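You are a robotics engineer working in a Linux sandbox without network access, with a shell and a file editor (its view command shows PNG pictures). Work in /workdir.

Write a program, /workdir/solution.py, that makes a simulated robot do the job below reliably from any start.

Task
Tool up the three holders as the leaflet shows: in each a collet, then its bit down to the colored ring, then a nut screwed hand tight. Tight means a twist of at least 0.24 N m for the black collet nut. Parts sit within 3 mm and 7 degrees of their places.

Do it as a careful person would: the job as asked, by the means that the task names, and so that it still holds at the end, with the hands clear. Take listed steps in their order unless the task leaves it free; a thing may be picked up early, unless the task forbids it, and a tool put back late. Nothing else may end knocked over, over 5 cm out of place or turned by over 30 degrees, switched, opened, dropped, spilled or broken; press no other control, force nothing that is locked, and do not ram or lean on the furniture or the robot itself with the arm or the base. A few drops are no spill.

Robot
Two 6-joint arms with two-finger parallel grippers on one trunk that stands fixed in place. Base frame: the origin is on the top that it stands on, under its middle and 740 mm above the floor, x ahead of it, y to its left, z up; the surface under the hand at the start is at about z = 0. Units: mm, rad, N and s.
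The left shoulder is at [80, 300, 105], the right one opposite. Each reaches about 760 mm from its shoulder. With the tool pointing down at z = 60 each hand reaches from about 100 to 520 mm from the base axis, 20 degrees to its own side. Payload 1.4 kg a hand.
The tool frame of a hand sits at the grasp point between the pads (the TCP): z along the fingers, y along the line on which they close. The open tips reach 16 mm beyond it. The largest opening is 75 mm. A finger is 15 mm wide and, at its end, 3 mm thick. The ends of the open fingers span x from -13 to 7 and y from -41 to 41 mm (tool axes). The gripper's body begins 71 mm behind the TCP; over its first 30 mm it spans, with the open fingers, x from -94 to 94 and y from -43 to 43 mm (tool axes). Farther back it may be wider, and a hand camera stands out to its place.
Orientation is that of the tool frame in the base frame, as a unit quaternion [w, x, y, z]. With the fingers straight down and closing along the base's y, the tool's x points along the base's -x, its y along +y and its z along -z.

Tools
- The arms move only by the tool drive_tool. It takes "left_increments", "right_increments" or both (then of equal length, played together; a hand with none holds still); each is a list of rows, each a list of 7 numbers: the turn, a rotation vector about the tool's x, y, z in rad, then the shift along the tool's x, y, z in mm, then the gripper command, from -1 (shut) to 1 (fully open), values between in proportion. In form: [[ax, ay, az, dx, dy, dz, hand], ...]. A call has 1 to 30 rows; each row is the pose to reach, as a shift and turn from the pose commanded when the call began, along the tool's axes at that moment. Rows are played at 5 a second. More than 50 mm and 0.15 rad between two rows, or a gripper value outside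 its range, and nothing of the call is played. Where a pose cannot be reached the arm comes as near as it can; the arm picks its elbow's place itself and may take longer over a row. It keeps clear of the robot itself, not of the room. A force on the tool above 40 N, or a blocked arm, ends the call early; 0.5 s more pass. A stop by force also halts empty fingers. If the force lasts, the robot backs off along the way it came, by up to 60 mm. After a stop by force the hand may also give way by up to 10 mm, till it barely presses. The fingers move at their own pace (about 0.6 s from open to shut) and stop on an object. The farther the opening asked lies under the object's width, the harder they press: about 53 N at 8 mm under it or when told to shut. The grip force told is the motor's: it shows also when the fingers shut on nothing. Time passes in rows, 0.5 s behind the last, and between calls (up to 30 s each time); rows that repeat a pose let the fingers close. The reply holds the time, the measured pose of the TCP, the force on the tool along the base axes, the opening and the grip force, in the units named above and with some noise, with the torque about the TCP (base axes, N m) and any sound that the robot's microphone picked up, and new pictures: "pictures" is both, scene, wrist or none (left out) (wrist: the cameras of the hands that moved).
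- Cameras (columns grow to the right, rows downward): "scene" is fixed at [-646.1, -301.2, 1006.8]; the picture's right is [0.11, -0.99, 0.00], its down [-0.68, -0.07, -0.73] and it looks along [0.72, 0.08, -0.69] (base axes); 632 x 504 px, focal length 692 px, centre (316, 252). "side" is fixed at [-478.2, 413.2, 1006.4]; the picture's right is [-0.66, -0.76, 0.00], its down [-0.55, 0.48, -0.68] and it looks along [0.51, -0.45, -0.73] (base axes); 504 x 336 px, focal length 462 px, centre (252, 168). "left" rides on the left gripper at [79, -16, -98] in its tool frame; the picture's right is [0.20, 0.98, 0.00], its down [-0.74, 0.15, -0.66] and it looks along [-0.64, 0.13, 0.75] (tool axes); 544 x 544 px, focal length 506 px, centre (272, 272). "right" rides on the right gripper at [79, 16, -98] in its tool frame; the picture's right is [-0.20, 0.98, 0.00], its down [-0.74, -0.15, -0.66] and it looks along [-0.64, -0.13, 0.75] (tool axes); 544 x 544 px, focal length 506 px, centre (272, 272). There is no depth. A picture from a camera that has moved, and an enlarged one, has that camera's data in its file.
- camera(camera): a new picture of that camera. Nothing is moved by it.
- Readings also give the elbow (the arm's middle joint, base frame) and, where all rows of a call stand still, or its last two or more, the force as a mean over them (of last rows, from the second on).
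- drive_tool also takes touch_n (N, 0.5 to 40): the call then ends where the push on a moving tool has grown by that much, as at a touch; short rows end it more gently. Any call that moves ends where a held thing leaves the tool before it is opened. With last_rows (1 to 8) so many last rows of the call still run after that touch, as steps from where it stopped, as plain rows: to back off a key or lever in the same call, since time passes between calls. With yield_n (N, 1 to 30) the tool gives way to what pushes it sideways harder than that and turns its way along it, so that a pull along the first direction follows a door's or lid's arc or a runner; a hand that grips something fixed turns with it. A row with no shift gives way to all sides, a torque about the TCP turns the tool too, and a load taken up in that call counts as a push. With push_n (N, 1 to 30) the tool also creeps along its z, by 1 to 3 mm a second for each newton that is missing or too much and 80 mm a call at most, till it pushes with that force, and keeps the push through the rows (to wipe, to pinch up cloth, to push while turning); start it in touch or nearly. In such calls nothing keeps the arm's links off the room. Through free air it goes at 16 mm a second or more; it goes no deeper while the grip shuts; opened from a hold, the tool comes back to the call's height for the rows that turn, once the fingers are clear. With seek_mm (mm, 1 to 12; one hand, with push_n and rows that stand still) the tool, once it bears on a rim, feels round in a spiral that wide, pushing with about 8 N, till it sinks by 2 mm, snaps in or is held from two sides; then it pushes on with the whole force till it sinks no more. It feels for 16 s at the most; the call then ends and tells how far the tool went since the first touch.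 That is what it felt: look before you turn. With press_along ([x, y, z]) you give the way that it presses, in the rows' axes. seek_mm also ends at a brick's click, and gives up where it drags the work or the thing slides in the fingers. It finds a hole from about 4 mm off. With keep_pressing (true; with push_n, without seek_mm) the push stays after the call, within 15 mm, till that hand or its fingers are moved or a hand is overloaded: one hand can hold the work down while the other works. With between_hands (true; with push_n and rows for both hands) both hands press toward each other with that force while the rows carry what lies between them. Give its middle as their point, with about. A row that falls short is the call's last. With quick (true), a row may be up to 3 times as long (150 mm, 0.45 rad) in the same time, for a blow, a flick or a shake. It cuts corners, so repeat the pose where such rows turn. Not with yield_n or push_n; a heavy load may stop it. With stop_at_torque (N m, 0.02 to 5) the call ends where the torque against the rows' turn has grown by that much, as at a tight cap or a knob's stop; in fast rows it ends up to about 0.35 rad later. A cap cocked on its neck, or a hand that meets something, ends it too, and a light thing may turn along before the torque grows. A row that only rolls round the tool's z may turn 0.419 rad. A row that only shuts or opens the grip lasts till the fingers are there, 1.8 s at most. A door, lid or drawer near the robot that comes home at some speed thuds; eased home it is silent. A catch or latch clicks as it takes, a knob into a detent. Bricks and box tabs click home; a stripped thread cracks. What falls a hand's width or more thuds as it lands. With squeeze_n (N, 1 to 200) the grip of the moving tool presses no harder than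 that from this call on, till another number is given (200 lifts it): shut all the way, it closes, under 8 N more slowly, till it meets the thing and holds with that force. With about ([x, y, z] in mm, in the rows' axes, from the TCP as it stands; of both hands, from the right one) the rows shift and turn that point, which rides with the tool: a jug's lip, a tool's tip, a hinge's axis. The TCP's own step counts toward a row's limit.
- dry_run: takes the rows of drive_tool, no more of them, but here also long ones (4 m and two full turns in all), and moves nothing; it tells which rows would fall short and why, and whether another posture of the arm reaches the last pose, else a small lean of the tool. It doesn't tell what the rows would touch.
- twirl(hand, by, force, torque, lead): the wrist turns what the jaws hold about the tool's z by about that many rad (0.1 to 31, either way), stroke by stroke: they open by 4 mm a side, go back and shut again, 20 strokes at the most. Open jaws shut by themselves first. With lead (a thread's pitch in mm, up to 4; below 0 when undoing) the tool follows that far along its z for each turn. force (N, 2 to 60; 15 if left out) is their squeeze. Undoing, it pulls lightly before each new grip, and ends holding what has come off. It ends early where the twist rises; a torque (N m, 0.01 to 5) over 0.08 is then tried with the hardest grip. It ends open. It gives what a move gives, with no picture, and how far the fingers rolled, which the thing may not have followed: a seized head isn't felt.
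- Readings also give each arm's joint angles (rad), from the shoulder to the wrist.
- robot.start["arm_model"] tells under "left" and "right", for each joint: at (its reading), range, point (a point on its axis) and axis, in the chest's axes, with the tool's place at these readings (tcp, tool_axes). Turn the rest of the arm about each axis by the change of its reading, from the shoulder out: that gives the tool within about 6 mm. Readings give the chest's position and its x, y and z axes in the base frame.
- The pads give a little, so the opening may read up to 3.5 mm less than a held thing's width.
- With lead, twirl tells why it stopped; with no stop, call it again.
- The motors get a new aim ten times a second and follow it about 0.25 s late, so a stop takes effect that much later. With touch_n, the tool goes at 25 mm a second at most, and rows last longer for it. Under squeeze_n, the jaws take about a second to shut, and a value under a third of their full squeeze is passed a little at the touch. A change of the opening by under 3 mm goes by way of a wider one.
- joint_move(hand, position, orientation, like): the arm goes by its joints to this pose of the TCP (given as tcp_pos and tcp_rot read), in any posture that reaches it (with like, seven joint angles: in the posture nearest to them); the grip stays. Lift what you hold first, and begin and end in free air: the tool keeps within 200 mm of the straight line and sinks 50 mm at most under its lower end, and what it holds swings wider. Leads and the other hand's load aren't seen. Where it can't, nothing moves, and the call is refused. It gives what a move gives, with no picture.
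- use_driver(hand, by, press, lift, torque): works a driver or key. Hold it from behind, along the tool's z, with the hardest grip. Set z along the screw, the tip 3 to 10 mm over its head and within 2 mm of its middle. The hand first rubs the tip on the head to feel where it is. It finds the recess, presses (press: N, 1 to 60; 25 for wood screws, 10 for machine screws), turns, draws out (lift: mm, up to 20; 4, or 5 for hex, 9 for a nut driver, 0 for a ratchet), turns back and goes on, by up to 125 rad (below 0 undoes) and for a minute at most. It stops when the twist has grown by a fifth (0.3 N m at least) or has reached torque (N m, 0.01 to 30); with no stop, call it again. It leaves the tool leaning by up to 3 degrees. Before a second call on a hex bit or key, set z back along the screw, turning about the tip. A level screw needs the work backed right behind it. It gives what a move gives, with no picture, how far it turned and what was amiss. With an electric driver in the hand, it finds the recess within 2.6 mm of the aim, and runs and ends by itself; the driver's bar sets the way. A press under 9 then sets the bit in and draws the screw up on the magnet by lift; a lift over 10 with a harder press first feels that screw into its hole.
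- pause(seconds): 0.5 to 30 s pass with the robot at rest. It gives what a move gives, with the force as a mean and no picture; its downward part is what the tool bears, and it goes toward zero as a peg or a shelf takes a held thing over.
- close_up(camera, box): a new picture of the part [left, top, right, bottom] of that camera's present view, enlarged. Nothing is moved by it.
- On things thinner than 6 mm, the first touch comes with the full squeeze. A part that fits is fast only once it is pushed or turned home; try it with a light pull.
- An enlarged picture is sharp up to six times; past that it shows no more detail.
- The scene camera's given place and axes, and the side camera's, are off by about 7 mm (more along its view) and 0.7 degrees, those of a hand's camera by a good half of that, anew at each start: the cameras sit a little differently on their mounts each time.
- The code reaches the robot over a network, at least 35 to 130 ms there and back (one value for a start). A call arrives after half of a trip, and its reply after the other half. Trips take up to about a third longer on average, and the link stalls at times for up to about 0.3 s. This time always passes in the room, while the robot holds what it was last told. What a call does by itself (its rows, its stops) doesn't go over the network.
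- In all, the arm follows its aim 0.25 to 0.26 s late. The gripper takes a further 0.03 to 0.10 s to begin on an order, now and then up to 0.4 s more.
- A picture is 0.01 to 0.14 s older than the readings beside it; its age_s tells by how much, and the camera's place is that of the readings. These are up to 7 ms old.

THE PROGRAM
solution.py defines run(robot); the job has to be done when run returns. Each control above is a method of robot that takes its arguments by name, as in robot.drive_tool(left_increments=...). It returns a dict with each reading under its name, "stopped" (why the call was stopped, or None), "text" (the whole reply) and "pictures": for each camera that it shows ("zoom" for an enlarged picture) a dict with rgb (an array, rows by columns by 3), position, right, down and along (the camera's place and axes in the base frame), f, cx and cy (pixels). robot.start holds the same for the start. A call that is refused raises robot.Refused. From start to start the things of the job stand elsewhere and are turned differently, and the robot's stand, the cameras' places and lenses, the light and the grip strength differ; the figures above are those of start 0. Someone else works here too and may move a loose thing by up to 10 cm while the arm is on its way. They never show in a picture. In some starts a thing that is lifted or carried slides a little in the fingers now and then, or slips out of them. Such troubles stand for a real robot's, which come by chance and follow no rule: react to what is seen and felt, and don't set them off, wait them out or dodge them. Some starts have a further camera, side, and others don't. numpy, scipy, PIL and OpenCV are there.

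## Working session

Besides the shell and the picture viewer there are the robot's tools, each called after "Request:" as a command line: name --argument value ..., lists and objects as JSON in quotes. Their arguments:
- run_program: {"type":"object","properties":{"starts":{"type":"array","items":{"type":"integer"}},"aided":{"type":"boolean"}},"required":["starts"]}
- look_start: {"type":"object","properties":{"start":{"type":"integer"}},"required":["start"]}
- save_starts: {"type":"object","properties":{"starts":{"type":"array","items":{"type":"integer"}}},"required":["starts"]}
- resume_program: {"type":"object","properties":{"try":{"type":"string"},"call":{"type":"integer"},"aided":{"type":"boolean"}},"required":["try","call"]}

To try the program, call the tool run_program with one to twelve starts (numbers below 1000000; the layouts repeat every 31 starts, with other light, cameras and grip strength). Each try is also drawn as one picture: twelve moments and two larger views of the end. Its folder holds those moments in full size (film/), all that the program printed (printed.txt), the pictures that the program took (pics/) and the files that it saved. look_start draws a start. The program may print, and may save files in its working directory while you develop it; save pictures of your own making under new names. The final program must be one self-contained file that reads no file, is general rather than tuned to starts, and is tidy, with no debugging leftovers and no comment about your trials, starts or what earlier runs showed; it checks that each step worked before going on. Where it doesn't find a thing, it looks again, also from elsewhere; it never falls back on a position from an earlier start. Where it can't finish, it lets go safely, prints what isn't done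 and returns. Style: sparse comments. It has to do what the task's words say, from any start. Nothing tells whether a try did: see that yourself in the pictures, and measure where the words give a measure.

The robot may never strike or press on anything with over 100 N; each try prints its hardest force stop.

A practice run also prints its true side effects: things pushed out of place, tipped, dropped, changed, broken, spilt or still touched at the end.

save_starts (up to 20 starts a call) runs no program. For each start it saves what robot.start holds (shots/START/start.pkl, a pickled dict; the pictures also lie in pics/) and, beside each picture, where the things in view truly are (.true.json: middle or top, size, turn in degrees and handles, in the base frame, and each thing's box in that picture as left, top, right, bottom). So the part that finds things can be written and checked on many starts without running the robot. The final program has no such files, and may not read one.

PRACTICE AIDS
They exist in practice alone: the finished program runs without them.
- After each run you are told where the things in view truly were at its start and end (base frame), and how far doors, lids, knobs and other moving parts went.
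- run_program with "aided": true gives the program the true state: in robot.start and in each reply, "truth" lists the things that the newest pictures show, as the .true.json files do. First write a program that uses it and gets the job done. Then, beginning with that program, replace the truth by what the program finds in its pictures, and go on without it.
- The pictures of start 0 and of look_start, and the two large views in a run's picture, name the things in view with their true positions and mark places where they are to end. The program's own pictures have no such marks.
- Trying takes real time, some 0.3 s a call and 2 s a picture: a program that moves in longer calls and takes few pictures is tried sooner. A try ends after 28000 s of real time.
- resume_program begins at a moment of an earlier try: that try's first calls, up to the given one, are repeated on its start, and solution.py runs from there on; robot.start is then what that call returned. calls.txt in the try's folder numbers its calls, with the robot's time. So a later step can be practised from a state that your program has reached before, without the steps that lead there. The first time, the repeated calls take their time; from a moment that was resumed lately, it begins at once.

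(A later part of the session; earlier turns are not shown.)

```bash
cd /workdir; cat src/g_plan.py; sed -n 1,250p src/h_job.py
```

```text
# ---------------------------------------------------------------- planning

STRIDE = np.array([400, 450, 380, 240, 170, 90])
# Angles between the fingers and a part's axis; the later ones serve for parts that have fallen over.
TILTS = np.radians([0, 8, 16, 24, 31, 37, 42, 47, 51, -12, -25, 58, 66, 74, 90, 110, 132, 145, -70, -90, -110, -132])
YAWS = np.radians(np.arange(-180, 180, 12))
# Beyond this tilt the camera sees a holder from the side, which says little about its distance.
FLAT_VIEW = 0.9
Stance = namedtuple('Stance', 'cost arm tilt yaw opening')


def travel(a, b):
    """Roughly how far the hand goes between two joint positions."""
    return norm((a - b) * STRIDE, axis=-1)


def route(arm, goal, opening):
    """Corners of a free way through the air, grown from both ends; near them it may be as tight as they are."""
    room = partial(arm.bench.clearance, arm, opening=opening, floor=arm.bench.floor)
    start, ends = arm.q, room([arm.q, goal]) - 2

    def stretch(a, b):
        Q = np.linspace(a, b, 2 + int(travel(a, b) / 14))
        needed = np.minimum(margin, np.minimum(ends[0] + 0.1 * travel(Q, start), ends[1] + 0.1 * travel(Q, goal)))
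        free = np.logical_and.accumulate(room(Q) >= needed)
        return b if free.all() else Q[max(free.sum() - 2, 0)]

    def shortened(way):
        dense = [q for a, b in zip(way, way[1:]) for q in np.linspace(a, b, 2 + int(travel(a, b) / 80))[1:]]
        way = way[:1]
        while dense:
            i = next((i for i in range(len(dense) - 1, 0, -1) if not travel(stretch(way[-1], dense[i]), dense[i])), 0)
            way, dense = way + [dense[i]], dense[i + 1:]
        return way

    trees = [[start]], [[goal]]
    for attempt in range(900):
        margin = np.interp(attempt, (100, 600), (25, 8))
        target = start + RNG.choice([0, RNG.random(), 1]) * (goal - start)
        target += RNG.normal(size=6) * RNG.uniform(0, 0.6 + attempt / 300) * (0.5, 0.5, 0.45, 0.4, 0.2, 0.5)
        target = np.clip(target, LOW + (0.1, 0.1, 0.55, 0.1, 0.55, 0.1), HIGH - (0.1, 0.1, 0.1, 0.1, 0.55, 0.1))
        for tree in trees[::1 - 2 * (attempt % 2)]:
            way = tree[travel(np.array([way[-1] for way in tree]), target).argmin()]
            target = stretch(way[-1], target) if attempt else stretch(way[-1], goal)
            tree.append(way + [target])
        if not travel(trees[0][-1][-1], trees[1][-1][-1]):
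            return shortened(shortened(trees[1][-1] + trees[0][-1][::-1])[::-1])
    raise Trouble('no free way for the arm')


def grasp(kind, T, yaw, tilt):
    """The tool's pose for gripping a part that has pose T."""
    R = T[:3, :3] @ downward(yaw, tilt)
    sink = max(3, 5 * math.cos(tilt) + max(6.8 * math.sin(tilt), -4.4 * math.sin(tilt)))
    G = pose(apply(T, UP * (kind.low + sink)) - R @ PAD, R)
    return shifted(G, UP * max(0, 1 - apply(G, FINGERTIPS)[:, 2].min()))


def away(T):
    """The direction in which the hand comes and goes."""
    return unit(UP - T[:3, 2])


def lift(kind, T):
    """How far a part has to go straight up to come free."""
    return UP * (62 if T[2, 3] > 50 else 14 - kind.foot)


def stances(arm, poses, openings, spare):
    """The cost of working through each list of poses, by how much room and joint travel is left."""
    costs, rows = np.full(len(poses), math.inf), {}
    for i, group in enumerate(poses):
        Q = list(itertools.takewhile(lambda q: q is not None, (arm.joints(T, 0.08) for T in group)))
        if len(Q) == len(group) and abs(np.diff(Q, axis=0)).max() < 0.9:
            rows[i] = Q
    if rows:
        Q = np.array(list(rows.values()))
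        room = [arm.bench.clearance(arm, Q.reshape(-1, 6), opening, spare, close=True) for opening in openings]
        room = np.min(room, axis=0).reshape(len(Q), -1).min(1)
        stretched = np.maximum(0.9 - Q[..., 2].min(1), 0)
        strain = 0.12 * Q[:, 0, 5] ** 2 + 0.8 * (Q[:, 0, 4] - 1.57) ** 2 + 4 * stretched ** 2
        free = room > 0.5 - min(arm.bench.unrest, 2.5)
        costs[list(rows)] = np.where(free, strain + 0.018 * np.maximum(17 - room, 0) ** 2, math.inf)
    return costs


def best_stance(arm, tilt, options, width, opening, spare):
    """The best of some yaws, each given with the poses that the tool has to take."""
    if not options:
        return Stance(math.inf, arm, tilt, 0, opening)
    lean, roll = np.arcsin([-poses[0][2, :2] for poses in options.values()]).T
    costs = stances(arm, list(options.values()), (width, opening), spare) + (lean - 0.14) ** 2 + 3 * abs(roll)
    costs += arm.handicap + arm.bench.unrest * RNG.random(len(costs))
    return Stance(costs.min(), arm, tilt, list(options)[costs.argmin()], opening)


def table_stance(arm, tilt, kind, T, spare=()):
    """How best to pick up or set down a part that has pose T; where room is short, the fingers open less."""
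    yaws = YAWS if abs(T[2, 2]) > 0.7 else [side + roll for side in (0, math.pi) for roll in (0, -0.2, 0.2)]
    grasps = {yaw: grasp(kind, T, yaw, tilt) for yaw in yaws}
    options = {yaw: [G, shifted(G, lift(kind, T)), shifted(G, 70 * away(G))]
               for yaw, G in grasps.items() if G[2, 2] < -0.6}
    best = best_stance(arm, tilt, options, kind.width, min(kind.width * 2.6, 62), spare)
    for extra, play in ((1, 14), (4, 7)):
        if best.cost > extra + 0.5:
            narrow = best_stance(arm, tilt, options, kind.width, kind.width + play, spare)
            best = min(best, narrow._replace(cost=narrow.cost + extra), key=lambda stance: stance.cost)
    return best


def holder_stance(arm, tilt, kind, x):
    """How best to put a part into a holder."""
    bench = arm.bench
    seat = apply(bench.rack.T, (x, 0, kind.seat))
    rise = UP * (bench.top(x) - kind.foot + 10 - kind.seat)
    grasps = {yaw: grasp(kind, pose(seat), yaw, tilt) for yaw in YAWS if -0.5 < tilt < 1.4}
    options = {yaw: [G, shifted(G, 45 * away(G)), shifted(G, rise)] + [about(seat, rz(-0.5)) @ G] * (kind is NUT)
               for yaw, G in grasps.items()}
    stance = best_stance(arm, tilt, options, kind.width, kind.width + 14, bench.stack(x))
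    return stance._replace(cost=stance.cost + 12 * max(tilt - FLAT_VIEW, 0))


def stroke_range(arm, x):
    """How well the hand can turn a nut at best, with which tilt, and through which falling run of yaws."""
    bench = arm.bench
    seat, best = apply(bench.rack.T, (x, 0, NUT_TIGHT)), (0, 0, [])
    yaws = math.atan2(*(seat - arm.foot)[1::-1]) + np.arange(1.68, -1.7, -0.12)
    for tilt in TILTS[:9]:
        poses = [grasp(NUT, pose(seat), yaw, tilt) for yaw in yaws]
        costs = stances(arm, [[shifted(G, -3 * UP), shifted(G, 8 * UP), shifted(G, 45 * away(G))] for G in poses],
                        (35, 54), bench.stack(x))
        for good, run in itertools.groupby(zip(costs, yaws), lambda pair: pair[0] < 2.2):
            run = [yaw for _, yaw in run]
            merit = len(run) / (1 + 2 * tilt ** 2)
            if good and len(run) > 2 and merit > best[0]:
                best = merit, tilt, run
    return best


def drag_stances(arm, part):
    """Ways to draw a far part nearer: cost, arm, opening, and the poses before, at and after the pull.

    The very fingertips pinch it, rolled to keep the camera off the table; farther out they only press on its top."""
    way, width, top = (part.p - arm.foot) * (1, 1, 0), part.kind.width, part.p * (1, 1, 2)
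    out, ways = unit(way), {0: [], width + 14: []}
    for tilt, roll in itertools.product(np.radians(np.arange(46, 70, 1.5)), (0, 0.2, -0.2, 0.4, -0.4, 1.57, -1.57)):
        R = downward(math.atan2(out[1], out[0]), tilt) @ rz(roll)
        if abs(roll) > 1:
            G = pose(top + UP * 3 + out * 0.3 * width - R @ (0, 0, 16), R)
            ways[0].append((8 + 3 * tilt, G, -0.9 * width * out))
            continue
        for over, bend, length in itertools.product((5, 1), (0, 0.5, -0.5), (norm(way) - 610, 45)):
            G = pose(top - UP * (4 + width * abs(R[2, 1]) / 2) + out * over - R @ FINGERTIPS[0], R)
            pull = -rz(bend) @ out * max(length, 45) + 4 * UP
            ways[width + 14].append((abs(bend) - 0.2 * over - length / 50, G, pull))
    for opening, options in ways.items():
        options = [(extra, [shifted(G, 25 * UP - 50 * out), G, shifted(G, pull)]) for extra, G, pull in options
                   if arm.bench.room(part.p + np.linspace(0.3, 1, 6)[:, None] * pull, part.support).min() > 26]
        costs = stances(arm, [poses for _, poses in options], (opening,), [part.body])
        yield from ((cost + extra + arm.handicap, arm, opening, poses) for cost, (extra, poses) in zip(costs, options))


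def shift_stances(arm, part):
    """Ways to move a part that lies against something into the open, pinched by its two ends; as from drag_stances."""
    spine, opening = apply(part.T, part.spine), min(np.ptp(part.spine[:, 2]) + 14, 75)

    def merit(pull):
        far = abs(norm((part.p + pull - arm.foot)[:2]) - 370)
        return min(arm.bench.room(spine + pull, part.support).min(), 32) - 0.2 * max(far - 110, 0)

    pulls = [rz(yaw) @ (length, 0, 4) for yaw in YAWS[::2] for length in (22, 42)]
    pulls = sorted(((merit(pull) - merit(0), pull) for pull in pulls), key=lambda pair: -pair[0])[:5]
    options, heading = [], math.atan2(part.T[1, 2], part.T[0, 2])
    for side, tilt, across in itertools.product((-1, 1), np.arange(-0.8, 0.75, 0.1), (-2, -1, 0, 1, 2)):
        R = downward(heading + side * math.pi / 2, tilt)
        G = pose(spine.mean(0) - R @ (PAD + (across * part.kind.width / 6, 0, 0)), R)
        G = shifted(G, UP * max(0, 1 - apply(G, FINGERTIPS)[:, 2].min()))
        options += [(abs(tilt) + 0.6 * abs(across) - 0.1 * gain, [shifted(G, 50 * away(G)), G, shifted(G, pull)])
                    for gain, pull in pulls if gain > 6 and abs(part.T[2, 2]) < 0.2]
    costs = stances(arm, [poses for _, poses in options], (opening,), part.column)
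    return [(cost + extra + arm.handicap, arm, opening, poses) for cost, (extra, poses) in zip(costs, options)]


def postures(count):
    """Random joint positions with the hand pointing more or less down."""
    Q = RNG.uniform((-1.3, -0.9, 0.7, -0.6, 1.3, -1.7), (2.2, 0.8, 2.5, 0.9, 1.85, 1.7), (count, 6))
    Q[:, 3] = math.pi - Q[:, 1] - Q[:, 2] - Q[:, 3]
    return Q[((Q > LOW + 0.12) & (Q < HIGH - 0.12)).all(1)]


def viewpoints(arm, X, worth):
    """Joint positions, best first, from which the hand's camera shows most of the points X."""
    Q = postures(60000)
    Q = Q[forward(arm.side, Q)[:, 2, 3] > arm.bench.floor + 75][:1200]
    Q = Q[arm.bench.clearance(arm, Q, 75, floor=arm.bench.floor + 35) > 28][:700]
    eyes = arm.frames(Q)[-1] @ arm.eye
    Y = (X - eyes[:, None, :3, 3]) @ eyes[:, :3, :3]
    shown = arm.lens.shows(Y, 30)
    shown[shown] = ~behind_fingers(apply(arm.eye, Y[shown]), arm.eye[:3, 3], 75)
    nearness = np.clip((525 + arm.bench.floor - norm(Y, axis=2)) / 280, 0, 1)
    gain = shown * worth * nearness / (1 + travel(Q, arm.q)[:, None] / 2500)
    best = np.argsort(-gain.sum(1))[:12]
    for i in best:
        gain[i, shown[i]] *= ~arm.bench.hides(X[shown[i]], eyes[i, :3, 3])
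    return sorted(((gain[i].sum(), arm, Q[i]) for i in best), key=lambda view: -view[0])[:3]


def resting_place(arm, shunned):
    """Joint positions with the hand drawn in, away from the work and from some spheres."""
    Q = np.array([(heading, -0.6, 2.05, 1.4, 1.57, 0) for heading in np.arange(-1.5, 0.1, 0.3)])
    X, radii = arm.spheres(Q, arm.opening)
    room, apart = arm.bench.clearance(arm, Q, arm.opening), (gaps(X, shunned) - radii).min(1)
    return Q[(np.minimum(room, 12) + np.minimum(apart, 150) / 6 - abs(Q[:, 0] + 0.6)).argmax()]


# ---------------------------------------------------------------- the job

def done(stop):
    if stop:
        raise Trouble(stop)


class Job(Bench):

    def __init__(self, robot):
        super().__init__(robot)
        self.tight, self.troubles, self.busy = set(), {}, self.arms[0]

    # ---- getting about and looking

    def move(self, arm, goal, opening=None, look=True):
        """Takes an arm through the air to joint positions; the fingers open as it starts, but close only at its end."""
        opening = arm.opening if opening is None else opening
        wide = max(arm.opening, opening)
        corners = route(arm, goal, max(wide, arm.gap))
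        way = [q for a, b in zip(corners, corners[1:]) for q in [*np.linspace(a, b, 2 + int(travel(a, b) / 32))[1:], b]]
        self.busy = arm
        done(arm.follow(way, opening=wide, look=look and wide == opening))
        if wide > opening:
            done(arm.grip(opening, look=look))

    def park(self, arm, shunned=MAST):
        place = resting_place(arm, shunned)
        if travel(arm.q, place) > 40:
            self.move(arm, place, look=False)
        arm.at_work = False

    def go(self, arm, goal, opening=None):
        """Like move, with the other arm out of the way first."""
        X, radii = arm.spheres(np.linspace(arm.q, goal, 12), 75)
        if arm.other.at_work or (gaps(X, arm.other.outline()[3:]) - radii).min() < 110:
            try:
                self.park(arm.other, np.c_[X[-1], radii])
            except Trouble:
                self.withdraw(arm.other)
        arm.at_work = True
        self.move(arm, goal, opening)

    def withdraw(self, arm):
        """Takes a hand out from among the things."""
        for _ in range(5):
            if self.clearance(arm, arm.q, arm.gap)[0] > 8:
                break
            with suppress(Trouble):
                arm.glide(shifted(arm.tool, 20 * (UP if arm.held else away(arm.tool))), 5)

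    def look_at(self, arms, X, worth):
        """Takes a hand to where its camera shows most of some points, and takes in what it shows."""
        views = [view for arm in arms for view in viewpoints(arm, X, worth * (1 if arm.side > 0 else 0.4))]
        for _, arm, q in sorted(views, key=lambda view: -view[0]):
            with suppress(Trouble):
                self.go(arm, q, 75)
                return self.review(arm.sight())

    def search(self, found, views=10):
        """Looks from one place after another until found() holds."""
        for view in range(views):
            if view % 3 == 1 and not found():
                for camera in self.cameras:
                    self.review(camera.sight())
            if found():
                break
            middle = self.rack.T[:3, 3] if self.rack else (350, 0, 0)
            worth = self.unseen * np.exp(-(norm(CELLS - middle, axis=1) / 420) ** 2)
            worth *= apply(inv(self.leaflet.T), CELLS)[:, 1] < 0
            likely = np.argsort(-worth)[:450]
            self.look_at(self.arms if view > 3 else self.arms[:1], CELLS[likely], worth[likely])
        return found()

    def acquaint(self, arm):
        """Shows an arm the rack, which tells how far off its readings are."""
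        for view in range(4):
            if arm in self.rack.seen_by and (self.order or view == 3):
                return
            self.look_at([arm], apply(self.rack.T, RACK_VIEW), RNG.uniform(0.5, 1, len(RACK_VIEW)))
        if arm not in self.rack.seen_by:
            arm.handicap += 5
            raise Trouble('the hand does not see the rack')

    def locate(self, sight, part):
        """A part's pose as a sight shows it, or shows the things that hide it."""
        T = sight.find(part.support, part.body.at + part.middle)
        if T is None and self.hides(apply(part.T, part.spine), sight.T[:3, 3], part.support).mean() > 0.5:
            self.refit(sight)
            return part.T
        if T is None:
            if part.support not in (self.stand, self.rack):
                self.forget(part)
            self.seek(sight)
            raise Trouble(f'the {part.kind.name} is not where it was')
        return shifted(part.T, apply(T, part.body.at + part.middle) - part.p)

    def aim(self, sight, x):
        """The foot of a holder's axis, as a sight shows the holder and what is in it."""
        height = min(self.top(x), 100)
        T = sight.find(self.rack, (x, 0, height - 10), 0.45)
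        if T is None:
            raise Trouble('the rack does not show')
        fit = sight.fit_near(self.stack(x)[-2:], T, (x, 0, height), (0.7, 0.7, 0.7, 0.003, 0.003, 0.003), self.rack)
        return apply(sight.T @ fit.T if fit.score > 0.5 and fit.count > 60 else T, (x, 0, height)) - UP * height

    def measure(self, arm, part):
        """The height of a part in a holder, or None if it does not show."""
        x, sight = int(part.body.at[0]), arm.sight()
        sight.zoom(apply(self.rack.T, [(x, 0, 50), (x, 0, self.top(x) + 8)]), 70)
        pivot = part.body.at + UP * min(part.kind.top, 21 if part.kind.foot else 31)
        T = sight.find(self.rack, (x, 0, 60), 0.4)
        if T is None:
            return None
        into = np.kron(np.eye(2), inv(sight.T)[:3, :3])
        others = [body for body in self.rack.bodies if body is not part.body]

        def covered(Y):
            X = apply(sight.T, Y)
            return sight.covered(X, self.rack) | hidden(others, apply(inv(T), X), apply(inv(T), sight.T[:3, 3]))

        fit = sight.fit([part.body], inv(sight.T) @ T, pivot, into @ np.diag([0.4, 0.4, 4, 0.01, 0.01, 0.001]), covered)
        return (apply(inv(T) @ sight.T @ fit.T, pivot) - pivot + part.body.at)[2] if fit.score > 0.45 else None

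    def survey(self, arm, part, low, high):
        """Measures a part, again from other sides for as long as it does not show at the expected height."""
        x, heights = part.body.at[0], [self.measure(arm, part)]
        while len(heights) < 3 and not (heights[-1] and low < heights[-1] < high):
            X = apply(self.rack.T, [(x + dx, dy, z) for dx in (-30, 30) for dy in (-30, 30) for z in (40, 120)])
            self.look_at([arm], X, RNG.uniform(0.5, 1, len(X)))
            heights.append(self.measure(arm, part))
        return next((height for height in reversed(heights) if height), None)

    def confirm(self, arm, x):
        """Keeps a part on the books as fitted only if it shows at its place."""
        kind = self.fitted[x][-1].kind
        low, high = (NUT_TIGHT if kind is NUT else kind.seat) - 2, kind.seat + (3.5 if kind is NUT else 1.5)
        height = self.survey(arm, self.fitted[x][-1], low, high)
        if height and low < height < high:
            return self.fitted[x][-1].put(self.rack, (x, 0, height if kind is NUT else kind.seat))
        part = self.fitted[x].pop()
        self.loose.append(part.put(self.rack, (x, 0, height or kind.seat)))
        if not height or height < low:
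            self.fallen.add(kind)
            self.forget(part)
        raise Trouble(f'the {kind.name} does not sit in its place')

    # ---- choosing what to do

    def spots(self, kind, pitches, count):
        """Poses in which a part could rest at free places on the table."""
        X = CELLS[self.bare & (norm(CELLS - self.rack.T[:3, 3], axis=1) < 330)]
        X = X[(norm(X[:, None] - CELLS[~self.bare], axis=2).min(1) > 40) & (self.room(X) > 55)]
        return [pose(spot * (1, 1, 0), rz(RNG.uniform(0, 6.28))) @ resting(kind, pitch)
                for spot in RNG.permutation(X)[:count] for pitch in pitches]

    def plan(self, parts, x):
        """The best part to take to a holder, how to pick it up, and how and where to put it down."""
        kind, ways = parts[0].kind, list(itertools.product(self.arms, TILTS))
        into = [holder_stance(arm, tilt, kind, x) for arm, tilt in ways]
        outs = {part: [table_stance(arm, tilt, kind, part.T, part.column) for arm, tilt in ways] for part in parts}
        plans = [(a.cost + b.cost, part, a, b, None) for part in parts for a, b in zip(outs[part], into)]
        if min(plan[0] for plan in plans) > 4 and any(out.cost < math.inf for part in parts for out in outs[part]):
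            pitches = [0] * (not kind.foot) + [lying(kind)] * 3 * any(part.T[2, 2] < 0.9 or kind.foot for part in parts)
            for spot in self.spots(kind, pitches, 16):
                there = [table_stance(arm, tilt, kind, spot) for arm, tilt in ways]
                onward = 3 + min(a.cost + b.cost for a, b in zip(there, into))
                plans += [(a.cost + b.cost + onward, part, a, b, spot)
                          for part in parts for a, b in zip(outs[part], there)]
        return min(plans, key=lambda plan: plan[0])

    # ---- handling the parts

    def approach(self, arm, part, hover, opening):
        """Takes a hand over a part, and gives that part as it shows from there, with its pose."""
        self.acquaint(arm)
        self.go(arm, arm.reach(hover), opening)
        sight, kind, axis = arm.sight(), part.kind, part.T[:3, 2]
        self.seek_parts(sight)
        if kind in self.fallen and part in self.loose and part.support not in (self.stand, self.rack):
            part = self.examine(sight, kind, part.p) or part
        if part not in self.loose or part.T[:3, 2] @ axis < 0.9:
            raise Trouble(f'the {kind.name} lies otherwise than it seemed to')
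        T = self.locate(sight, part)
        if part.support is self.stand:
            self.check_ring(sight, part)
        return part, T

    def pick(self, part, stance):
        arm, kind = stance.arm, part.kind
        hold = partial(grasp, kind, yaw=stance.yaw, tilt=stance.tilt)
        back = away(hold(part.T))
        part, T = self.approach(arm, part, shifted(hold(part.T), 70 * back), stance.opening)
        done(arm.glide(shifted(hold(T), 28 * back), look=True))
        T = self.locate(arm.sight(), part)
        G = hold(T)
        above = arm.frames(arm.raised(arm.reach(G), 12))[-1]
        for _ in range(2):
            done(arm.glide(above, 6))
            arm.settle(above, PAD, 1.5, 3, 6)
            done(arm.lower((arm.tool - G)[2, 3] - 1))
            if arm.settle(G, PAD, 1.5, 1.3, 6) or norm(apply(arm.tool - G, PAD)) < 3:
                break
        part.in_hand, part.tilt = inv(arm.tool) @ T, stance.tilt
        part.in_hand[1, 3] -= apply(part.in_hand, UP * (kind.low + 5))[1]
        done(arm.grip(0))
        if not -4.5 < arm.gap - kind.width < 2.5:
            part.failures += 1
            if part.support is not self.stand or part.failures > 1:
                self.fallen.add(kind)
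                self.forget(part)
            raise Trouble(f'the fingers missed the {kind.name}')
        self.take(part)
        arm.held, part.gripped, part.failures = part, arm.gap, 0
        done(arm.follow(arm.line(shifted(arm.tool, lift(kind, T)), 4), relax=False))
        done(arm.glide(shifted(G, 70 * back)))

    def ways(self, planner, parts):
        return [(*way, part) for arm in self.arms for part in parts for way in planner(arm, part) if way[0] < math.inf]

    def drag(self, ways):
        """Draws a part along the table to where a grip reaches it."""
        _, arm, opening, poses, part = min(ways, key=lambda way: way[0])
        planned, axis = part.p, part.T[:2, 2]
        part, T = self.approach(arm, part, poses[0], opening)
        swing = wrap(math.atan2(T[1, 2], T[0, 2]) - math.atan2(axis[1], axis[0])) if norm(axis) > 0.5 else 0
        hover, start, end = (shifted(about(planned, rz(swing)) @ G, apply(T, part.middle) - planned) for G in poses)
        above = arm.frames(arm.raised(arm.reach(start), 11))[-1]
        done(arm.glide(above, 6))
        arm.settle(above, PAD, 1.5, 3, 6)
        done(arm.lower((arm.tool - start)[2, 3] + (0 if opening else 8)))
        self.forget(part)
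        if opening:
            arm.settle(start, PAD, 2, 1.3, 5)
            done(arm.grip(0))
            done(arm.glide(end, 6))
            done(arm.grip(opening))
        else:
            done(arm.follow([arm.raised(q, -50) for q in arm.line(end, 4, start)]))
        done(arm.glide(shifted(end, hover[:3, 3] - start[:3, 3] + 10 * UP), 6, look=True))
        self.review(arm.sight())

    def carrying(self, stance, T):
        """The tool's pose at which the held part has the origin and the axis of pose T."""
        R, in_hand = T[:3, :3] @ downward(stance.yaw, stance.tilt), stance.arm.held.in_hand
        R = between(R @ in_hand[:3, 2], T[:3, 2]) @ R
        return pose(T[:3, 3] - R @ in_hand[:3, 3], R)
```

```bash
cd /workdir; sed -n 250,580p src/h_job.py; cat dev/x11.py dev/dbg.py
```

```text
    def release(self, arm, support, at=(0, 0, 0)):
        part, arm.held = arm.held, None
        part.put(support, at)
        done(arm.grip(part.kind.width + 14))
        done(arm.glide(shifted(arm.tool, 45 * away(arm.tool)), 8, look=True))

    def set_down(self, stance, T):
        arm, part = stance.arm, stance.arm.held
        G = self.carrying(stance, T)
        self.go(arm, arm.reach(shifted(G, 45 * away(G))))
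        with suppress(Trouble):
            arm.inspect(arm.sight())
        G = shifted(self.carrying(stance, T), 10 * UP)
        done(arm.glide(G, 8))
        arm.settle(G, PAD, 3, 2, 4)
        done(arm.lower((arm.tool - G)[2, 3] + 14))
        support = Thing(self.estimate, [], (*T[:2, 3], 0), pose(UP * T[2, 3], T[:3, :3]), 4)
        self.things.append(support)
        self.loose.append(part)
        self.release(arm, support)
        if part.kind.foot:
            self.fallen.add(part.kind)
        self.locate(arm.sight(), part)

    def put_aside(self, arm):
        """Sets the held part down wherever there is room."""
        part = arm.held
        spots = self.spots(part.kind, (0, lying(part.kind), math.pi), 25)
        options = [(table_stance(arm, part.tilt, part.kind, T), T) for T in spots]
        stance, T = min(options, key=lambda option: option[0].cost, default=(None, None))
        if not stance or stance.cost == math.inf:
            raise Trouble(f'there is no room for the {part.kind.name}')
        self.set_down(stance, T)

    def insert(self, stance, x):
        """Lowers the held part into a holder, and gives the foot of that holder's axis."""
        arm, kind, top = stance.arm, stance.arm.held.kind, self.top(x)
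        foot = apply(self.rack.T, (x, 0, 0))
        # The heights at which an edge of the part has to find its way past another.
        gates = [top - kind.lead] + [COLLET.seat + COLLET.top] * (kind is NUT)

        def at(height):
            return self.carrying(stance, pose(foot + UP * height))

        def lead():
            return apply(arm.held.in_hand, UP * kind.lead)

        def offset():
            return apply(arm.tool, lead()) - foot - UP * kind.lead

        def line_up(height):
            if abs(offset()[2] - height) > 3:
                done(arm.glide(at(height), 4))
            arm.settle(at(height), lead(), kind.play)

        def passes(gate):
            if offset()[2] > gate - 3:
                line_up(gate + 2.5)
            for _ in range(2):
                if offset()[2] > gate - 3:
                    done(arm.lower(offset()[2] - gate + 4.5, 0.018))
            return offset()[2] < gate - 3

        hovers = [at(top - kind.foot + extra) for extra in (20, 15, 10, 7)]
        self.go(arm, arm.reach(next((T for T in hovers if arm.joints(T) is not None), hovers[-1])))
        misses = 0
        for _ in range(10):
            sight = arm.sight()
            sight.zoom([foot + UP * 62, apply(arm.tool @ arm.held.in_hand, UP * kind.top) + UP * 8], 70)
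            arm.inspect(sight)
            tips = apply(inv(arm.held.in_hand), FINGERTIPS)[:, 2].min()
            seat = kind.seat if kind is NUT else max(kind.seat, top - tips)
            if seat > kind.seat + 10:
                arm.held.failures += 3
                raise Trouble(f'the {kind.name} is held too low')
            foot = self.aim(sight, x)
            if stance.tilt > FLAT_VIEW:
                foot += unit((foot - sight.T[:3, 3]) * (1, 1, 0)) * 1.4 * ((misses + 1) // 2) * (-1) ** misses
            else:
                foot += rz(2.4 * misses) @ (kind.play * max(misses - 1, 0) ** 0.5, 0, 0)
            if abs(offset()[2] - gates[0] - 3) > 3 or not misses and norm(offset()[:2]) > 3 * kind.play:
                line_up(gates[0] + 3)
                continue
            if all(passes(gate) for gate in gates):
                if kind is NUT:
                    if offset()[2] > seat + 3:
                        line_up(min(offset()[2], seat + 5))
                    done(arm.lower(offset()[2] - seat + 3, 0.015))
                else:
                    done(arm.glide(at(seat - 3), 3))
                if offset()[2] < seat + 3.5:
                    return foot
            misses += 1
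            done(arm.glide(at(gates[0] + 4), 3))
        raise Trouble(f'the {kind.name} does not go in')

    def fit_in(self, stance, x):
        arm, part = stance.arm, stance.arm.held
        foot = self.insert(stance, x)
        if part.kind is NUT:
            self.stroke(arm, [self.carrying(stance, pose(foot + UP * (NUT.seat - 3), rz(-angle)))
                              for angle in np.arange(0.12, 1.3 if abs(stance.tilt) < 0.3 else 0.55, 0.12)])
        self.fitted[x].append(part)
        self.release(arm, self.rack, (x, 0, part.kind.seat))
        self.confirm(arm, x)

    def stroke(self, arm, poses):
        """Turns the gripped nut through some poses; gives the angle turned, and whether the nut is tight."""
        start, twists = arm.tool, []
        way = list(itertools.takewhile(lambda q: q is not None, (arm.joints(T, 0.02) for T in poses)))
        stop = arm.follow(way or [arm.q], relax=False, stop_at_torque=0.4)
        if stop and 'torque' in stop:
            here, axis = arm.tool, apply(arm.tool, PAD)
            for lead in np.arange(0.08, 0.6, 0.06):
                q = arm.joints(about(axis, rz(-lead)) @ here, 0.01)
                if q is None or twists and (twists[-1] > 0.8 or sum(twist > 0.65 for twist in twists) > 2):
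                    break
                done(arm.play([q] * 3))
                twists.append(arm.moment[2])
        else:
            done(stop)
        angle = wrap(-rotvec(arm.tool[:3, :3] @ start[:3, :3].T)[2] - 2) + 2
        return angle, max(twists, default=0) > 0.8 or sum(twist > 0.65 for twist in twists) > 2

    def screw(self, x):
        """Turns a nut stroke by stroke till it is tight."""
        ranges = {hand: stroke_range(hand, x) for hand in self.arms}
        arm = max(self.arms, key=lambda hand: ranges[hand][0] * (2 if hand is self.busy else 1))
        merit, tilt, yaws = ranges[arm]
        if not merit:
            raise Trouble('there is no room to turn the nut')
        self.acquaint(arm)
        nut, foot, turned = self.fitted[x][-1], apply(self.rack.T, (x, 0, 0)), 0

        def at(yaw, sunk=0.):
            height = max(NUT_TIGHT, nut.body.at[2] - PITCH * turned / math.tau)
            return grasp(NUT, pose(foot + UP * (height - sunk)), yaw, tilt)

        self.go(arm, arm.reach(shifted(at(yaws[0]), 35 * away(at(yaws[0])))), 54)
        foot = self.aim(arm.sight(), x)
        done(arm.glide(at(yaws[0]), 6))
        while True:
            arm.settle(at(yaws[0]), PAD, 2, 2.5, 4)
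            done(arm.grip(0))
            if not -4.5 < arm.gap - NUT.width < 2.5:
                raise Trouble('the fingers missed the nut')
            angle, tight = self.stroke(arm, [at(yaw, 2) for yaw in yaws[1:]])
            turned += max(angle, 0.2)
            done(arm.grip(54))
            if tight or turned > 6 * math.tau:
                break
            back = (arm.joints(at(yaw), -0.02) for yaw in yaws[::-1] if yaw >= yaws[0] - max(angle, 0) - 0.01)
            done(arm.follow([q for q in back if q is not None] or [arm.q]))
        done(arm.glide(shifted(arm.tool, 45 * away(arm.tool)), 8, look=True))
        nut.put(self.rack, (x, 0, NUT_TIGHT))
        height = self.survey(arm, nut, NUT_TIGHT - 2, NUT_TIGHT + 1.5)
        if height and height > NUT_TIGHT + 1.5:
            nut.put(self.rack, (x, 0, height))
            raise Trouble('the nut has not gone down')
        if not tight:
            raise Trouble('the nut does not come tight')
        self.tight.add(x)

    # ---- the whole

    def advance(self, kind, x):
        """One step towards having a part fast in a holder."""
        if len(self.fitted[x]) == 3:
            return self.screw(x)
        if self.busy.held:
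            self.busy.held.failures += 1
            into = holder_stance(self.busy, self.busy.held.tilt, kind, x)
            hopeless = into.cost == math.inf or self.busy.held.failures > 2
            return self.put_aside(self.busy) if hopeless else self.fit_in(into, x)

        def at_hand():
            return [part for part in self.loose if part.kind is kind]

        self.search(lambda: self.count(kind) >= kind.number, 4)
        if not self.search(at_hand, 6):
            self.fallen.add(kind)
            self.unseen[:] = 1
            if not self.search(at_hand, 6):
                self.unrest += 2
                raise Trouble(f'no {kind.name} is to be found')
        cost, part, out, into, spot = self.plan(at_hand(), x)
        if cost == math.inf:
            X = np.vstack([part.p + RNG.normal(size=(30, 3)) * (25, 25, 0) for part in at_hand()])
            self.look_at(self.arms, X, np.ones(len(X)))
            if not at_hand():
                return None
            cost, part, out, into, spot = self.plan(at_hand(), x)
        ways = self.ways(shift_stances, at_hand()) if out.cost > 6 or cost == math.inf else []
        if cost == math.inf:
            ways = ways or self.ways(drag_stances, at_hand())
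            if not ways:
                for part in at_hand():
                    if part.support not in (self.stand, self.rack):
                        self.forget(part)
                raise Trouble(f'the {kind.name} is out of reach')
        if ways:
            return self.drag(ways)
        self.pick(part, out)
        return self.fit_in(into, x) if spot is None else self.set_down(into, spot)

    def recover(self, x):
        """Frees the hand after trouble, and looks where a part that it lost has gone."""
        arm, part = self.busy, self.busy.held
        with suppress(Trouble):
            arm.grip(0 if part else min(max(arm.gap + 16, arm.opening), 75))
        over_holder = norm((arm.tool[:3, 3] - apply(self.rack.T, (x, 0, 0)))[:2]) < 45
        if arm.slipped and arm.gap > 1.5 and not over_holder:
            part.gripped, part.failures = arm.gap, 3
        if not arm.slipped:
            return self.withdraw(arm)
        arm.held = None
        self.fallen.add(part.kind)
        self.suspect(arm.tool[:3, 3])
        arm.grip(part.kind.width + 14)
        self.withdraw(arm)
        arm.grip(75, look=True)
        self.review(arm.sight())
        if over_holder and self.count(part.kind) < part.kind.number:
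            self.fitted[x].append(part.put(self.rack, (x, 0, part.kind.seat)))
            self.confirm(arm, x)

    def complete(self, kind, x, finished):
        self.unrest = 0
        for _ in range(24):
            try:
                self.advance(kind, x)
            except (Trouble, self.robot.Refused) as trouble:
                self.troubles[x] = trouble
                self.unrest += 0.4
                with suppress(Trouble):
                    self.recover(x)
            if finished() or self.unrest > 4.5:
                break
        self.let_go()

    def let_go(self):
        for _ in range(3):
            if self.busy.held:
                try:
                    self.put_aside(self.busy)
                except Trouble:
                    self.withdraw(self.busy)

    def find_leaflet(self, arm):
        """Seeks the leaflet from high up, for an arm cannot go low while it is not known where that stands."""
        done(arm.follow(np.linspace(arm.q, arm.q - 0.8 * SHOULDER, 12)[1:]))
        for view in range(6):
            middle = apply(self.rack.T, (0, 200, 120)) if self.rack else (550, 0, 120)
            X = middle + RNG.normal(size=3) * (25, 25, 0) * view + RNG.normal(size=(80, 3)) * (100, 100, 60)
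            self.look_at([arm], X, np.ones(len(X)))
            if self.leaflet:
                return
        raise Trouble('the leaflet does not stand clear of the work')

    def find_rack(self):
        """Seeks the rack until a hand's camera has shown each of its holders."""
        for view in range(9):
            if len(self.holders) == 3 or not self.search(lambda: self.rack):
                break
            rack, worth = self.rack, np.repeat([1 if x in self.holders else 4 for x in HOLDER_X], 4)
            self.look_at(self.arms[:1], apply(rack.T, RACK_VIEW), worth * RNG.uniform(0.5, 1, len(worth)))
            if view % 3 == 2 and self.rack is rack and not self.holders:
                self.drop_rack()
        if len(self.holders) < 3:
            raise Trouble('the rack is not to be found')

    def take_stock(self):
        for camera in self.cameras:
            self.seek(camera.sight(self.robot.start['pictures'][camera.name]))
        for arm in self.arms:
            self.review(arm.sight())
        if not self.leaflet:
            self.find_leaflet(self.arms[0])
        self.find_rack()
        self.acquaint(self.arms[0])
        if not self.search(lambda: self.stand):
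            raise Trouble('the bits are not to be found')
        # A low empty tray goes with the stand; the fingers only have to keep off it.
        tray = self.stand.T[:3, 3] - 100 * self.rack.T[:3, 1]
        self.things.append(Thing(self.estimate, [TRAY], (*tray[:2], self.estimate[self.rack][2])))
        self.search(lambda: self.count(COLLET) + self.count(NUT) >= 6, 5)

    def look_over(self):
        """Checks at the end that the bits and nuts are still in their places."""
        if self.tight:
            self.look_at([self.busy], apply(self.rack.T, RACK_VIEW), np.ones(len(RACK_VIEW)))
        for x in sorted(self.tight):
            for part in self.fitted[x][1:]:
                low, high = part.body.at[2] - 2.5, part.body.at[2] + 2.5
                if not low < (self.survey(self.busy, part, low, high) or 0) < high:
                    print(f'Not done: the {part.kind.name} of holder {HOLDER_X.index(x) + 1} is not seen in its place')

    def work(self):
        self.take_stock()
        # The second round takes up steps that failed while other parts were still in the way.
        for stage in 2 * (0, 1, 2):
            for x, colour in zip(HOLDER_X, self.order or COLOURS):
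                if min(len(self.fitted[x]), 2) == stage and x not in self.tight and not self.busy.held:
                    self.complete((COLLET, BITS[colour], NUT)[stage], x,
                                  lambda: x in self.tight if stage == 2 else len(self.fitted[x]) > stage)
        self.look_over()

    def finish(self):
        for arm in self.arms:
            if arm.at_work:
                with suppress(Trouble):
                    self.park(arm)
        for number, x in enumerate(HOLDER_X, 1):
            if x not in self.tight:
                lacking = ('its collet', 'its bit', 'its nut', 'the tightening of its nut')[len(self.fitted[x]):]
                reason = f'({self.troubles[x]})' if x in self.troubles else ''
                print(f'Not done: holder {number} lacks', ', '.join(lacking), reason)


def run(robot):
    job = Job(robot)
    try:
        job.work()
    except (Trouble, robot.Refused) as trouble:
        print('Not done:', trouble)
    job.finish()


_rp = Bench.read_patches
def _logged_rp(self, sight):
    _rp(self, sight)
    print('PATCHES call', self.robot.n, sight.owner.name, apply(inv(self.rack.T), sight.T[:3, 3]), self.patches.ravel(), self.order)
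Bench.read_patches = _logged_rp
_add = Bench.add
def _logged_add(self, sight, fit, bodies, *a):
    t = _add(self, sight, fit, bodies, *a); print('ADD call', self.robot.n, sight.owner.name, len(bodies), self.estimate[t], fit.score, fit.count); return t
Bench.add = _logged_add
_rc = ring_colour
def ring_colour(sight, T, slot, *a):
    r = _rc(sight, T, slot, *a); print('RING call', sight.bench.robot.n, sight.owner.name, len(a), slot, r); return r
_cr = Bench.check_rack
def _logged_cr(self, sight):
    if len(self.holders) < 3:
        print('CHECK<', self.robot.n, sight.owner.name); _cr(self, sight); print('CHECK>', self.holders, bool(self.rack))
Bench.check_rack = _logged_cr
_dr = Bench.drop_rack
def _logged_dr(self):
    print('SAY dropped rack at call', self.robot.n, self.estimate[self.rack]); _dr(self)
Bench.drop_rack = _logged_dr
_sl = Bench.seek_leaflet
def _blind_sl(self, sight):
    if sight.owner in self.arms or not BLIND(self.robot): _sl(self, sight)
Bench.seek_leaflet = _blind_sl
BLIND = lambda r: True
def _work(self):
    r = self.robot
    if BLIND(r): self.cameras = self.cameras[:1]
    try:
        self.take_stock()
        n = r.n
        part = next(p for p in self.loose if p.kind is BITS[COLOURS[int(r.start['right_tcp_pos'][0] * 10) % 3]])
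        cost, part, out, into, spot = self.plan([part], 0)
        G = grasp(part.kind, part.T, out.yaw, out.tilt)
        self.approach(out.arm, part, shifted(G, 70 * away(G)), out.opening)
    finally:
        known = {}
        for l in [r.start] + [l[3] for l in LOG if l[0] > 0]:
            for t in l.get('truth') or []:
                if not any(norm(np.subtract(t['centre'], u)) < 6 for u in known.setdefault(t['name'], [])): known[t['name']].append(np.array(t['centre']))
        def err(name, p): return min([norm((u - p)[:2]) for k, v in known.items() if name in k for u in v], default=-1)
        bad = [f'{p.kind.name}{np.round(p.p).astype(int).tolist()}' for p in self.loose if not err(p.kind.name.split()[0] if p.kind is not COLLET else 'spring', p.p) < 22]
        off = self.rack and self.stand and apply(inv(self.rack.T), self.stand.T[:3, 3])[:2]
        print('SAY stand-in-rack', off, self.order, 'n', self.count(COLLET), self.count(NUT), 'BAD' if bad else 'ok', bad, 'leaflet', self.leaflet and round(err('leaflet', apply(self.leaflet.T, (0, 0, 0)))))
Job.work = _work
Job.finish = lambda self: None


# ================================================================ practice-only logging
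import pickle, time as _time, traceback
np.set_printoptions(precision=2, suppress=True, linewidth=200)
LOG = []
_say = print
_file = open('log.txt', 'w')
def print(*a):
    _say(*a, file=_file, flush=True)
    if a and str(a[0]).startswith(('TROUBLE', 'Traceback', 'calls', 'Not done', 'Done', 'SAY')): _say(*[str(x)[-400:] for x in a])
NOTES = []


def overlay(pic, fits, label=''):
    im = (255 * (pic.rgb / 255.) ** .75).astype(np.uint8)
    for F in fits:
        uv, n, _ = F.project(pic, F.outline())
        if not len(uv): continue
        d, w = pic.nearest_edge(uv, n, 2)
        for p, g in zip(uv, (abs(d) < 1.2) & (w > .3)):
            cv2.circle(im, tuple(np.round((p - .5) * 16).astype(int)), 13, (0, 255, 0) if g else (255, 0, 255), -1, cv2.LINE_AA, 4)
    cv2.putText(im, label, (5, 30), 0, .5, (255, 255, 0)); return im


class Spy:
    def __init__(s, robot):
        s._r, s.start, s.Refused, s.n, s.t = robot, robot.start, robot.Refused, 0, 0.

    def __getattr__(s, name):
        def call(**kw):
            s.n += 1
            try:
                r = getattr(s._r, name)(**kw)
            except s.Refused as e:
                print('  REFUSED', s.n, name, e); raise
            s.t = r.get('time', s.t)
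            LOG.append((s.n, name, kw, {k: v for k, v in r.items() if k != 'pictures'}))
            if r.get('truth') and name != 'close_up':
                odd = [f"{t['name'][:9]}{[round(v) for v in t['centre']]}y{t['yaw']:.0f}t{t['tilt']:.0f}" for t in (r['truth'] if isinstance(r['truth'], list) else []) if isinstance(t, dict) and t.get('tilt', 0) > 5 and t['centre'][2] < 70]
                if odd: print('      TRUTH', s.n, *odd)
            extra = [l for l in r['text'].split('\n') if l and not l.startswith(('time', 'left_', 'right_', 'chest'))]
            if name not in ('dry_run', 'camera', 'close_up') and (r['stopped'] or any('picture' not in l.lower() and 'stops so far' not in l and 'joints allow' not in l and 'its own' not in l for l in extra)): print('  !!', s.n, name, r['stopped'] or [l for l in extra if 'joints allow' not in l])
            return r
        return call


_fit = Sight.fit
def _logged_fit(self, bodies, guess, pivot, spread, covered):
    F = _fit(self, bodies, guess, pivot, spread, covered)
    n = self.bench.robot.n; k = len(NOTES); NOTES.append(0)
    d = difference(F.T, guess, pivot)
    print(f'   fit#{k} call {n} nb={len(bodies)} score {F.score:.2f} n {F.count} moved', d[:3], np.degrees(d[3:]), '|u| %.1f' % norm(F.u))
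    cv2.imwrite(f'fit{k:03d}_{n:03d}.jpg', np.hstack([overlay(p, [F], f'#{k} call {n} {F.score:.2f}') for p in self.pictures])[..., ::-1], [1, 85])
    return F
Sight.fit = _logged_fit
_run = run
def run(robot):
    spy = Spy(robot)
    try:
        _run(spy)
    except Exception:
        print(traceback.format_exc())
    finally:
        print('calls', spy.n, 'time', spy.t)
        pickle.dump(LOG, open('log.pkl', 'wb'))

_depth = [0]
def _trace(cls, name):
    f = getattr(cls, name)
    def g(self, *a, **k):
        r = self.robot
        print('  ' * _depth[0] + f'> {name} call {r.n} t {r.t:.0f}'); _depth[0] += 1
        try: return f(self, *a, **k)
        finally: _depth[0] -= 1
    setattr(cls, name, g)
for _n in 'park look_at pick insert release set_down survey screw drag recover put_aside'.split(): _trace(Job, _n)
_settle = Arm.settle
def _logged_settle(self, goal, point, *a, **k):
    n = self.robot.n; m0 = apply(self.tool, point) - apply(goal, point); ok = _settle(self, goal, point, *a, **k)
    print('      settle', ok, self.robot.n - n, m0, '->', apply(self.tool, point) - apply(goal, point)); return ok
Arm.settle = _logged_settle
_glide = Arm.glide
def _logged_glide(self, goal, *a, **k):
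    r = _glide(self, goal, *a, **k); print('      glide', self.robot.n, goal[:3, 3], 'err', self.tool[:3, 3] - goal[:3, 3], 'F', self.force, 'gap', self.gap); return r
Arm.glide = _logged_glide
_inspect = Arm.inspect
def _logged_inspect(self, sight):
    _inspect(self, sight); H = self.held.in_hand; print('      in hand', apply(H, UP * (self.held.kind.low + 5)), 'axis', H[:3, 2])
Arm.inspect = _logged_inspect
_follow = Arm.follow
FOLLOWS = []
def _logged_follow(self, way, *a, **k):
    q0 = self.q; r = _follow(self, way, *a, **k); LOG.append((-1, 'follow', dict(q0=q0, way=np.array(way), q=self.q, k=k, F=self.force), {'stopped': r})); return r
Arm.follow = _logged_follow


def _after(cls, name, say):
    f = getattr(cls, name)
    def g(self, *a, **k):
        r = f(self, *a, **k); say(self, r, *a); return r
    setattr(cls, name, g)
_after(Job, 'measure', lambda s, r, arm, part: print('   height', part.kind.name, r))
_after(Job, 'plan', lambda s, r, parts, x: print('PLAN', parts[0].kind.name, x, r[0], r[2].cost, r[1].p, r[1].T[:3, 2], r[2].arm.name, np.degrees([r[2].tilt, r[2].yaw, r[3].yaw]), None if r[4] is None else r[4][:3, 3]))
_after(Job, 'stroke', lambda s, r, arm, poses: print('   stroke', r, 'M', arm.moment, 'F', arm.force))
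_after(Job, 'take_stock', lambda s, r: print('ORDER', s.order, [(p.kind.name, p.p) for p in s.loose]))
_after(Arm, 'lower', lambda s, r, *a: print('      lower', a, s.tool[:3, 3], 'F', s.force))
def _telling(name):
    f = getattr(Job, name)
    def g(self, *a):
        try: return f(self, *a)
        except Exception as e: print('TROUBLE', name, e); raise
    setattr(Job, name, g)
_telling('advance'); _telling('recover')
Arm.force = property(lambda s: np.array(s.reply[s.name + '_force']))
```

```bash
cd /workdir; ls runs | tail -5; ls runs/047* | head -20; for d in runs/04[4-7]*/*/; do echo $d; grep -h "^ADD" $d/log.txt 2>/dev/null | head -12 | cut -c1-110; done 2>/dev/null | head -150
```

```text
047_start3029
047_start3035
047_start3066
047_start80
047_start86
runs/047_start1003:
calls.txt
film
film.png
fit000_001.jpg
fit001_001.jpg
fit002_001.jpg
fit003_002.jpg
fit004_003.jpg
fit005_004.jpg
fit006_005.jpg
fit007_006.jpg
fit008_007.jpg
fit009_008.jpg
fit010_009.jpg
fit011_010.jpg
fit012_011.jpg
fit013_012.jpg
fit014_013.jpg
fit015_014.jpg
runs/047_start1003/film/
runs/047_start1003/pics/
runs/047_start1004/film/
runs/047_start1004/pics/
runs/047_start2008/film/
runs/047_start2008/pics/
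runs/047_start3029/film/
runs/047_start3029/pics/
runs/047_start3035/film/
runs/047_start3035/pics/
runs/047_start3066/film/
runs/047_start3066/pics/
runs/047_start80/film/
runs/047_start80/pics/
runs/047_start86/film/
runs/047_start86/pics/
```

```bash
cd /workdir; for d in runs/04[4-7]*; do echo $d; grep -h "^ADD\|^SAY" $d/log.txt 2>/dev/null | cut -c1-130 | awk '{print "   " $0}' | head -14; done 2>/dev/null | head -150
```

```text
runs/047_start1003
   ADD call 1 scene 4 [ 363.48 -190.58    2.36] 0.6928694 1102
   ADD call 5 scene 0 [706.55 327.16   0.  ] 0.559205 219
   ADD call 7 scene 0 [157.42 125.93  -0.  ] 0.75058573 220
   ADD call 11 scene 0 [209.88 -98.37   0.  ] 0.8504206 222
   ADD call 14 scene 0 [ 549.25 -229.13    0.  ] 0.91211903 168
   ADD call 15 scene 0 [ 320.11 -343.34    0.  ] 0.89591753 169
   ADD call 16 scene 0 [ 607.7  -367.49    0.  ] 0.9262441 169
   ADD call 24 right 1 [626.83 -53.17  -0.66] 0.8579073 339
   ADD call 32 scene 3 [222.9   40.6   -0.79] 0.8839282 153
   ADD call 34 right 0 [295.6   36.02  -0.  ] 0.8885789 239
   SAY stand-in-rack [-269.43   49.43] ['blue', 'green', 'red'] n 4 3 BAD ['collet[727, 332, 16]'] leaflet 5
runs/047_start1004
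   ADD call 1 scene 4 [496.17  38.42   0.  ] 0.8838514 1286
   ADD call 2 scene 3 [226.17  88.18  -3.14] 0.9289893 157
   ADD call 3 scene 0 [59.61 66.61  0.  ] 0.87202805 227
   ADD call 4 scene 0 [247.79 139.41   0.  ] 0.8601409 236
   ADD call 11 scene 0 [394.46 -81.31   0.  ] 0.9345118 171
   ADD call 15 right 1 [574.63 242.98   0.27] 0.8847352 321
   ADD call 18 right 0 [557.07 -74.44   0.  ] 0.9505679 162
   ADD call 19 right 0 [ 755.78 -110.69   -0.  ] 0.91091305 162
   SAY stand-in-rack [-270.26   50.13] ['blue', 'green', 'red'] n 2 3 ok [] leaflet 1
runs/047_start2008
   ADD call 9 scene 0 [336.36 -61.15   0.  ] 0.84912544 224
   ADD call 10 scene 0 [ 244.31 -125.91    0.  ] 0.85083854 226
   ADD call 11 scene 0 [ 313.81 -216.76    0.  ] 0.83464694 230
   ADD call 16 scene 0 [506.79 -75.34   0.  ] 0.86656344 165
   ADD call 19 scene 0 [ 600.89 -322.88   -0.  ] 0.941874 172
   ADD call 20 scene 0 [ 529.53 -536.88   -0.  ] 0.9494382 178
   ADD call 25 right 1 [641.49  36.55  -0.76] 0.9191599 287
   ADD call 29 right 3 [296.86  42.03   2.37] 0.91719747 157
   ADD call 31 scene 4 [ 453.53 -185.61    2.36] 0.8755866 1293
   SAY stand-in-rack [-269.67   50.02] ['blue', 'green', 'red'] n 3 3 ok [] leaflet 1
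runs/047_start3029
   ADD call 6 scene 0 [ 82.17 113.93  -0.  ] 0.938326 227
   ADD call 7 scene 0 [290.14  54.12   0.  ] 0.9434783 230
   ADD call 8 scene 0 [284.76 -41.73   0.  ] 0.9230769 234
   ADD call 13 scene 0 [ 373.24 -117.22   -0.  ] 0.9537572 173
   ADD call 15 scene 0 [ 443.8 -445.     0. ] 0.9494382 178
   ADD call 19 right 1 [612.53 -10.01  -0.61] 0.5706017 347
   ADD call 22 right 0 [419.04 -82.69   0.  ] 0.6741573 178
   ADD call 28 right 3 [190.28  16.77  -0.76] 0.8997968 157
   ADD call 30 scene 4 [ 349.71 -209.22   -0.79] 0.90922576 1288
   SAY stand-in-rack [-270.54   50.65] ['blue', 'green', 'red'] n 3 3 BAD ['nut[419, -113, 10]'] leaflet 46
runs/047_start3035
   ADD call 1 scene 4 [ 383.04 -183.95    2.35] 0.870781 1261
   ADD call 4 scene 0 [119.05  77.09   0.  ] 0.91855204 221
   ADD call 5 scene 0 [276.71 183.88  -0.  ] 0.8732981 224
   ADD call 6 scene 0 [ 248.26 -307.7    -0.  ] 0.7746479 71
   ADD call 12 scene 0 [ 489.94 -340.9     0.  ] 0.9632204 171
   ADD call 13 scene 0 [ 648.37 -389.15    0.  ] 0.9378531 177
   ADD call 14 scene 0 [ 597.85 -521.26    0.  ] 0.96022725 176
   ADD call 20 right 1 [550.41 -81.93  -0.98] 0.9170063 272
   ADD call 28 right 3 [231.67  40.06  -0.8 ] 0.83439493 157
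   SAY stand-in-rack [-269.45   49.73] ['blue', 'green', 'red'] n 3 3 ok [] leaflet 1
runs/047_start3066
   ADD call 1 scene 4 [ 387.33 -184.69   -0.78] 0.8808157 1291
   ADD call 3 scene 3 [231.1   40.06  -0.78] 0.88641155 157
   ADD call 4 scene 0 [120.21  72.34   0.  ] 0.94170403 223
   ADD call 5 scene 0 [276.56 181.12  -0.  ] 0.88751465 224
   ADD call 8 scene 0 [ 496.99 -341.7     0.  ] 0.9766082 171
   ADD call 10 scene 0 [ 607.94 -521.19    0.  ] 0.9771429 175
   ADD call 11 scene 0 [ 656.03 -387.71   -0.  ] 0.9318182 176
   ADD call 14 right 1 [552.48 -81.53  -0.99] 0.89893985 263
   ADD call 17 right 0 [ 254.65 -311.34   -0.  ] 0.89070946 223
   SAY stand-in-rack [-270.34   49.63] ['blue', 'green', 'red'] n 3 3 ok [] leaflet 2
runs/047_start80
   ADD call 1 scene 4 [ 408.69 -149.99    2.36] 0.81864685 1284
   ADD call 5 scene 0 [403.64  19.74  -0.  ] 0.86773765 224
   ADD call 6 scene 0 [441.95 -25.6   -0.  ] 0.8666618 226
   ADD call 10 scene 0 [ 318.35 -188.      0.  ] 0.95084095 132
   ADD call 12 scene 0 [ 482.76 -372.52    0.  ] 0.9585799 169
   ADD call 13 scene 0 [ 716.1  -484.89   -0.  ] 0.98876405 178
   ADD call 16 right 1 [577.91 102.79  -0.88] 0.91510457 237
   ADD call 22 right 0 [ 274.03 -212.23   -0.  ] 0.84644866 228
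   ADD call 48 right 3 [257.55  77.66  -0.78] 0.8684609 157
   SAY stand-in-rack [-270.99   49.05] ['blue', 'green', 'red'] n 3 3 ok [] leaflet 6
runs/047_start86
   ADD call 1 scene 4 [ 443.   -194.9    -0.79] 0.8034759 1004
   ADD call 4 scene 3 [286.75  31.26  -0.78] 0.9292035 113
   ADD call 8 scene 0 [324.89 -69.27   0.  ] 0.88114756 244
   ADD call 9 scene 0 [ 300.99 -225.7    -0.  ] 0.94214875 242
   ADD call 10 scene 0 [ 231.6  -134.39   -0.  ] 0.93353915 242
   ADD call 12 scene 0 [494.05 -86.14  -0.  ] 0.94250166 170
   ADD call 13 scene 0 [ 516.67 -546.68    0.  ] 0.8980439 171
   ADD call 16 right 0 [ 594.46 -324.93   -0.  ] 0.94392407 165
   ADD call 19 right 1 [636.23  34.67  -0.77] 0.8642384 302
   SAY stand-in-rack [-270.24   49.42] ['blue', 'green', 'red'] n 3 3 ok [] leaflet 10
```

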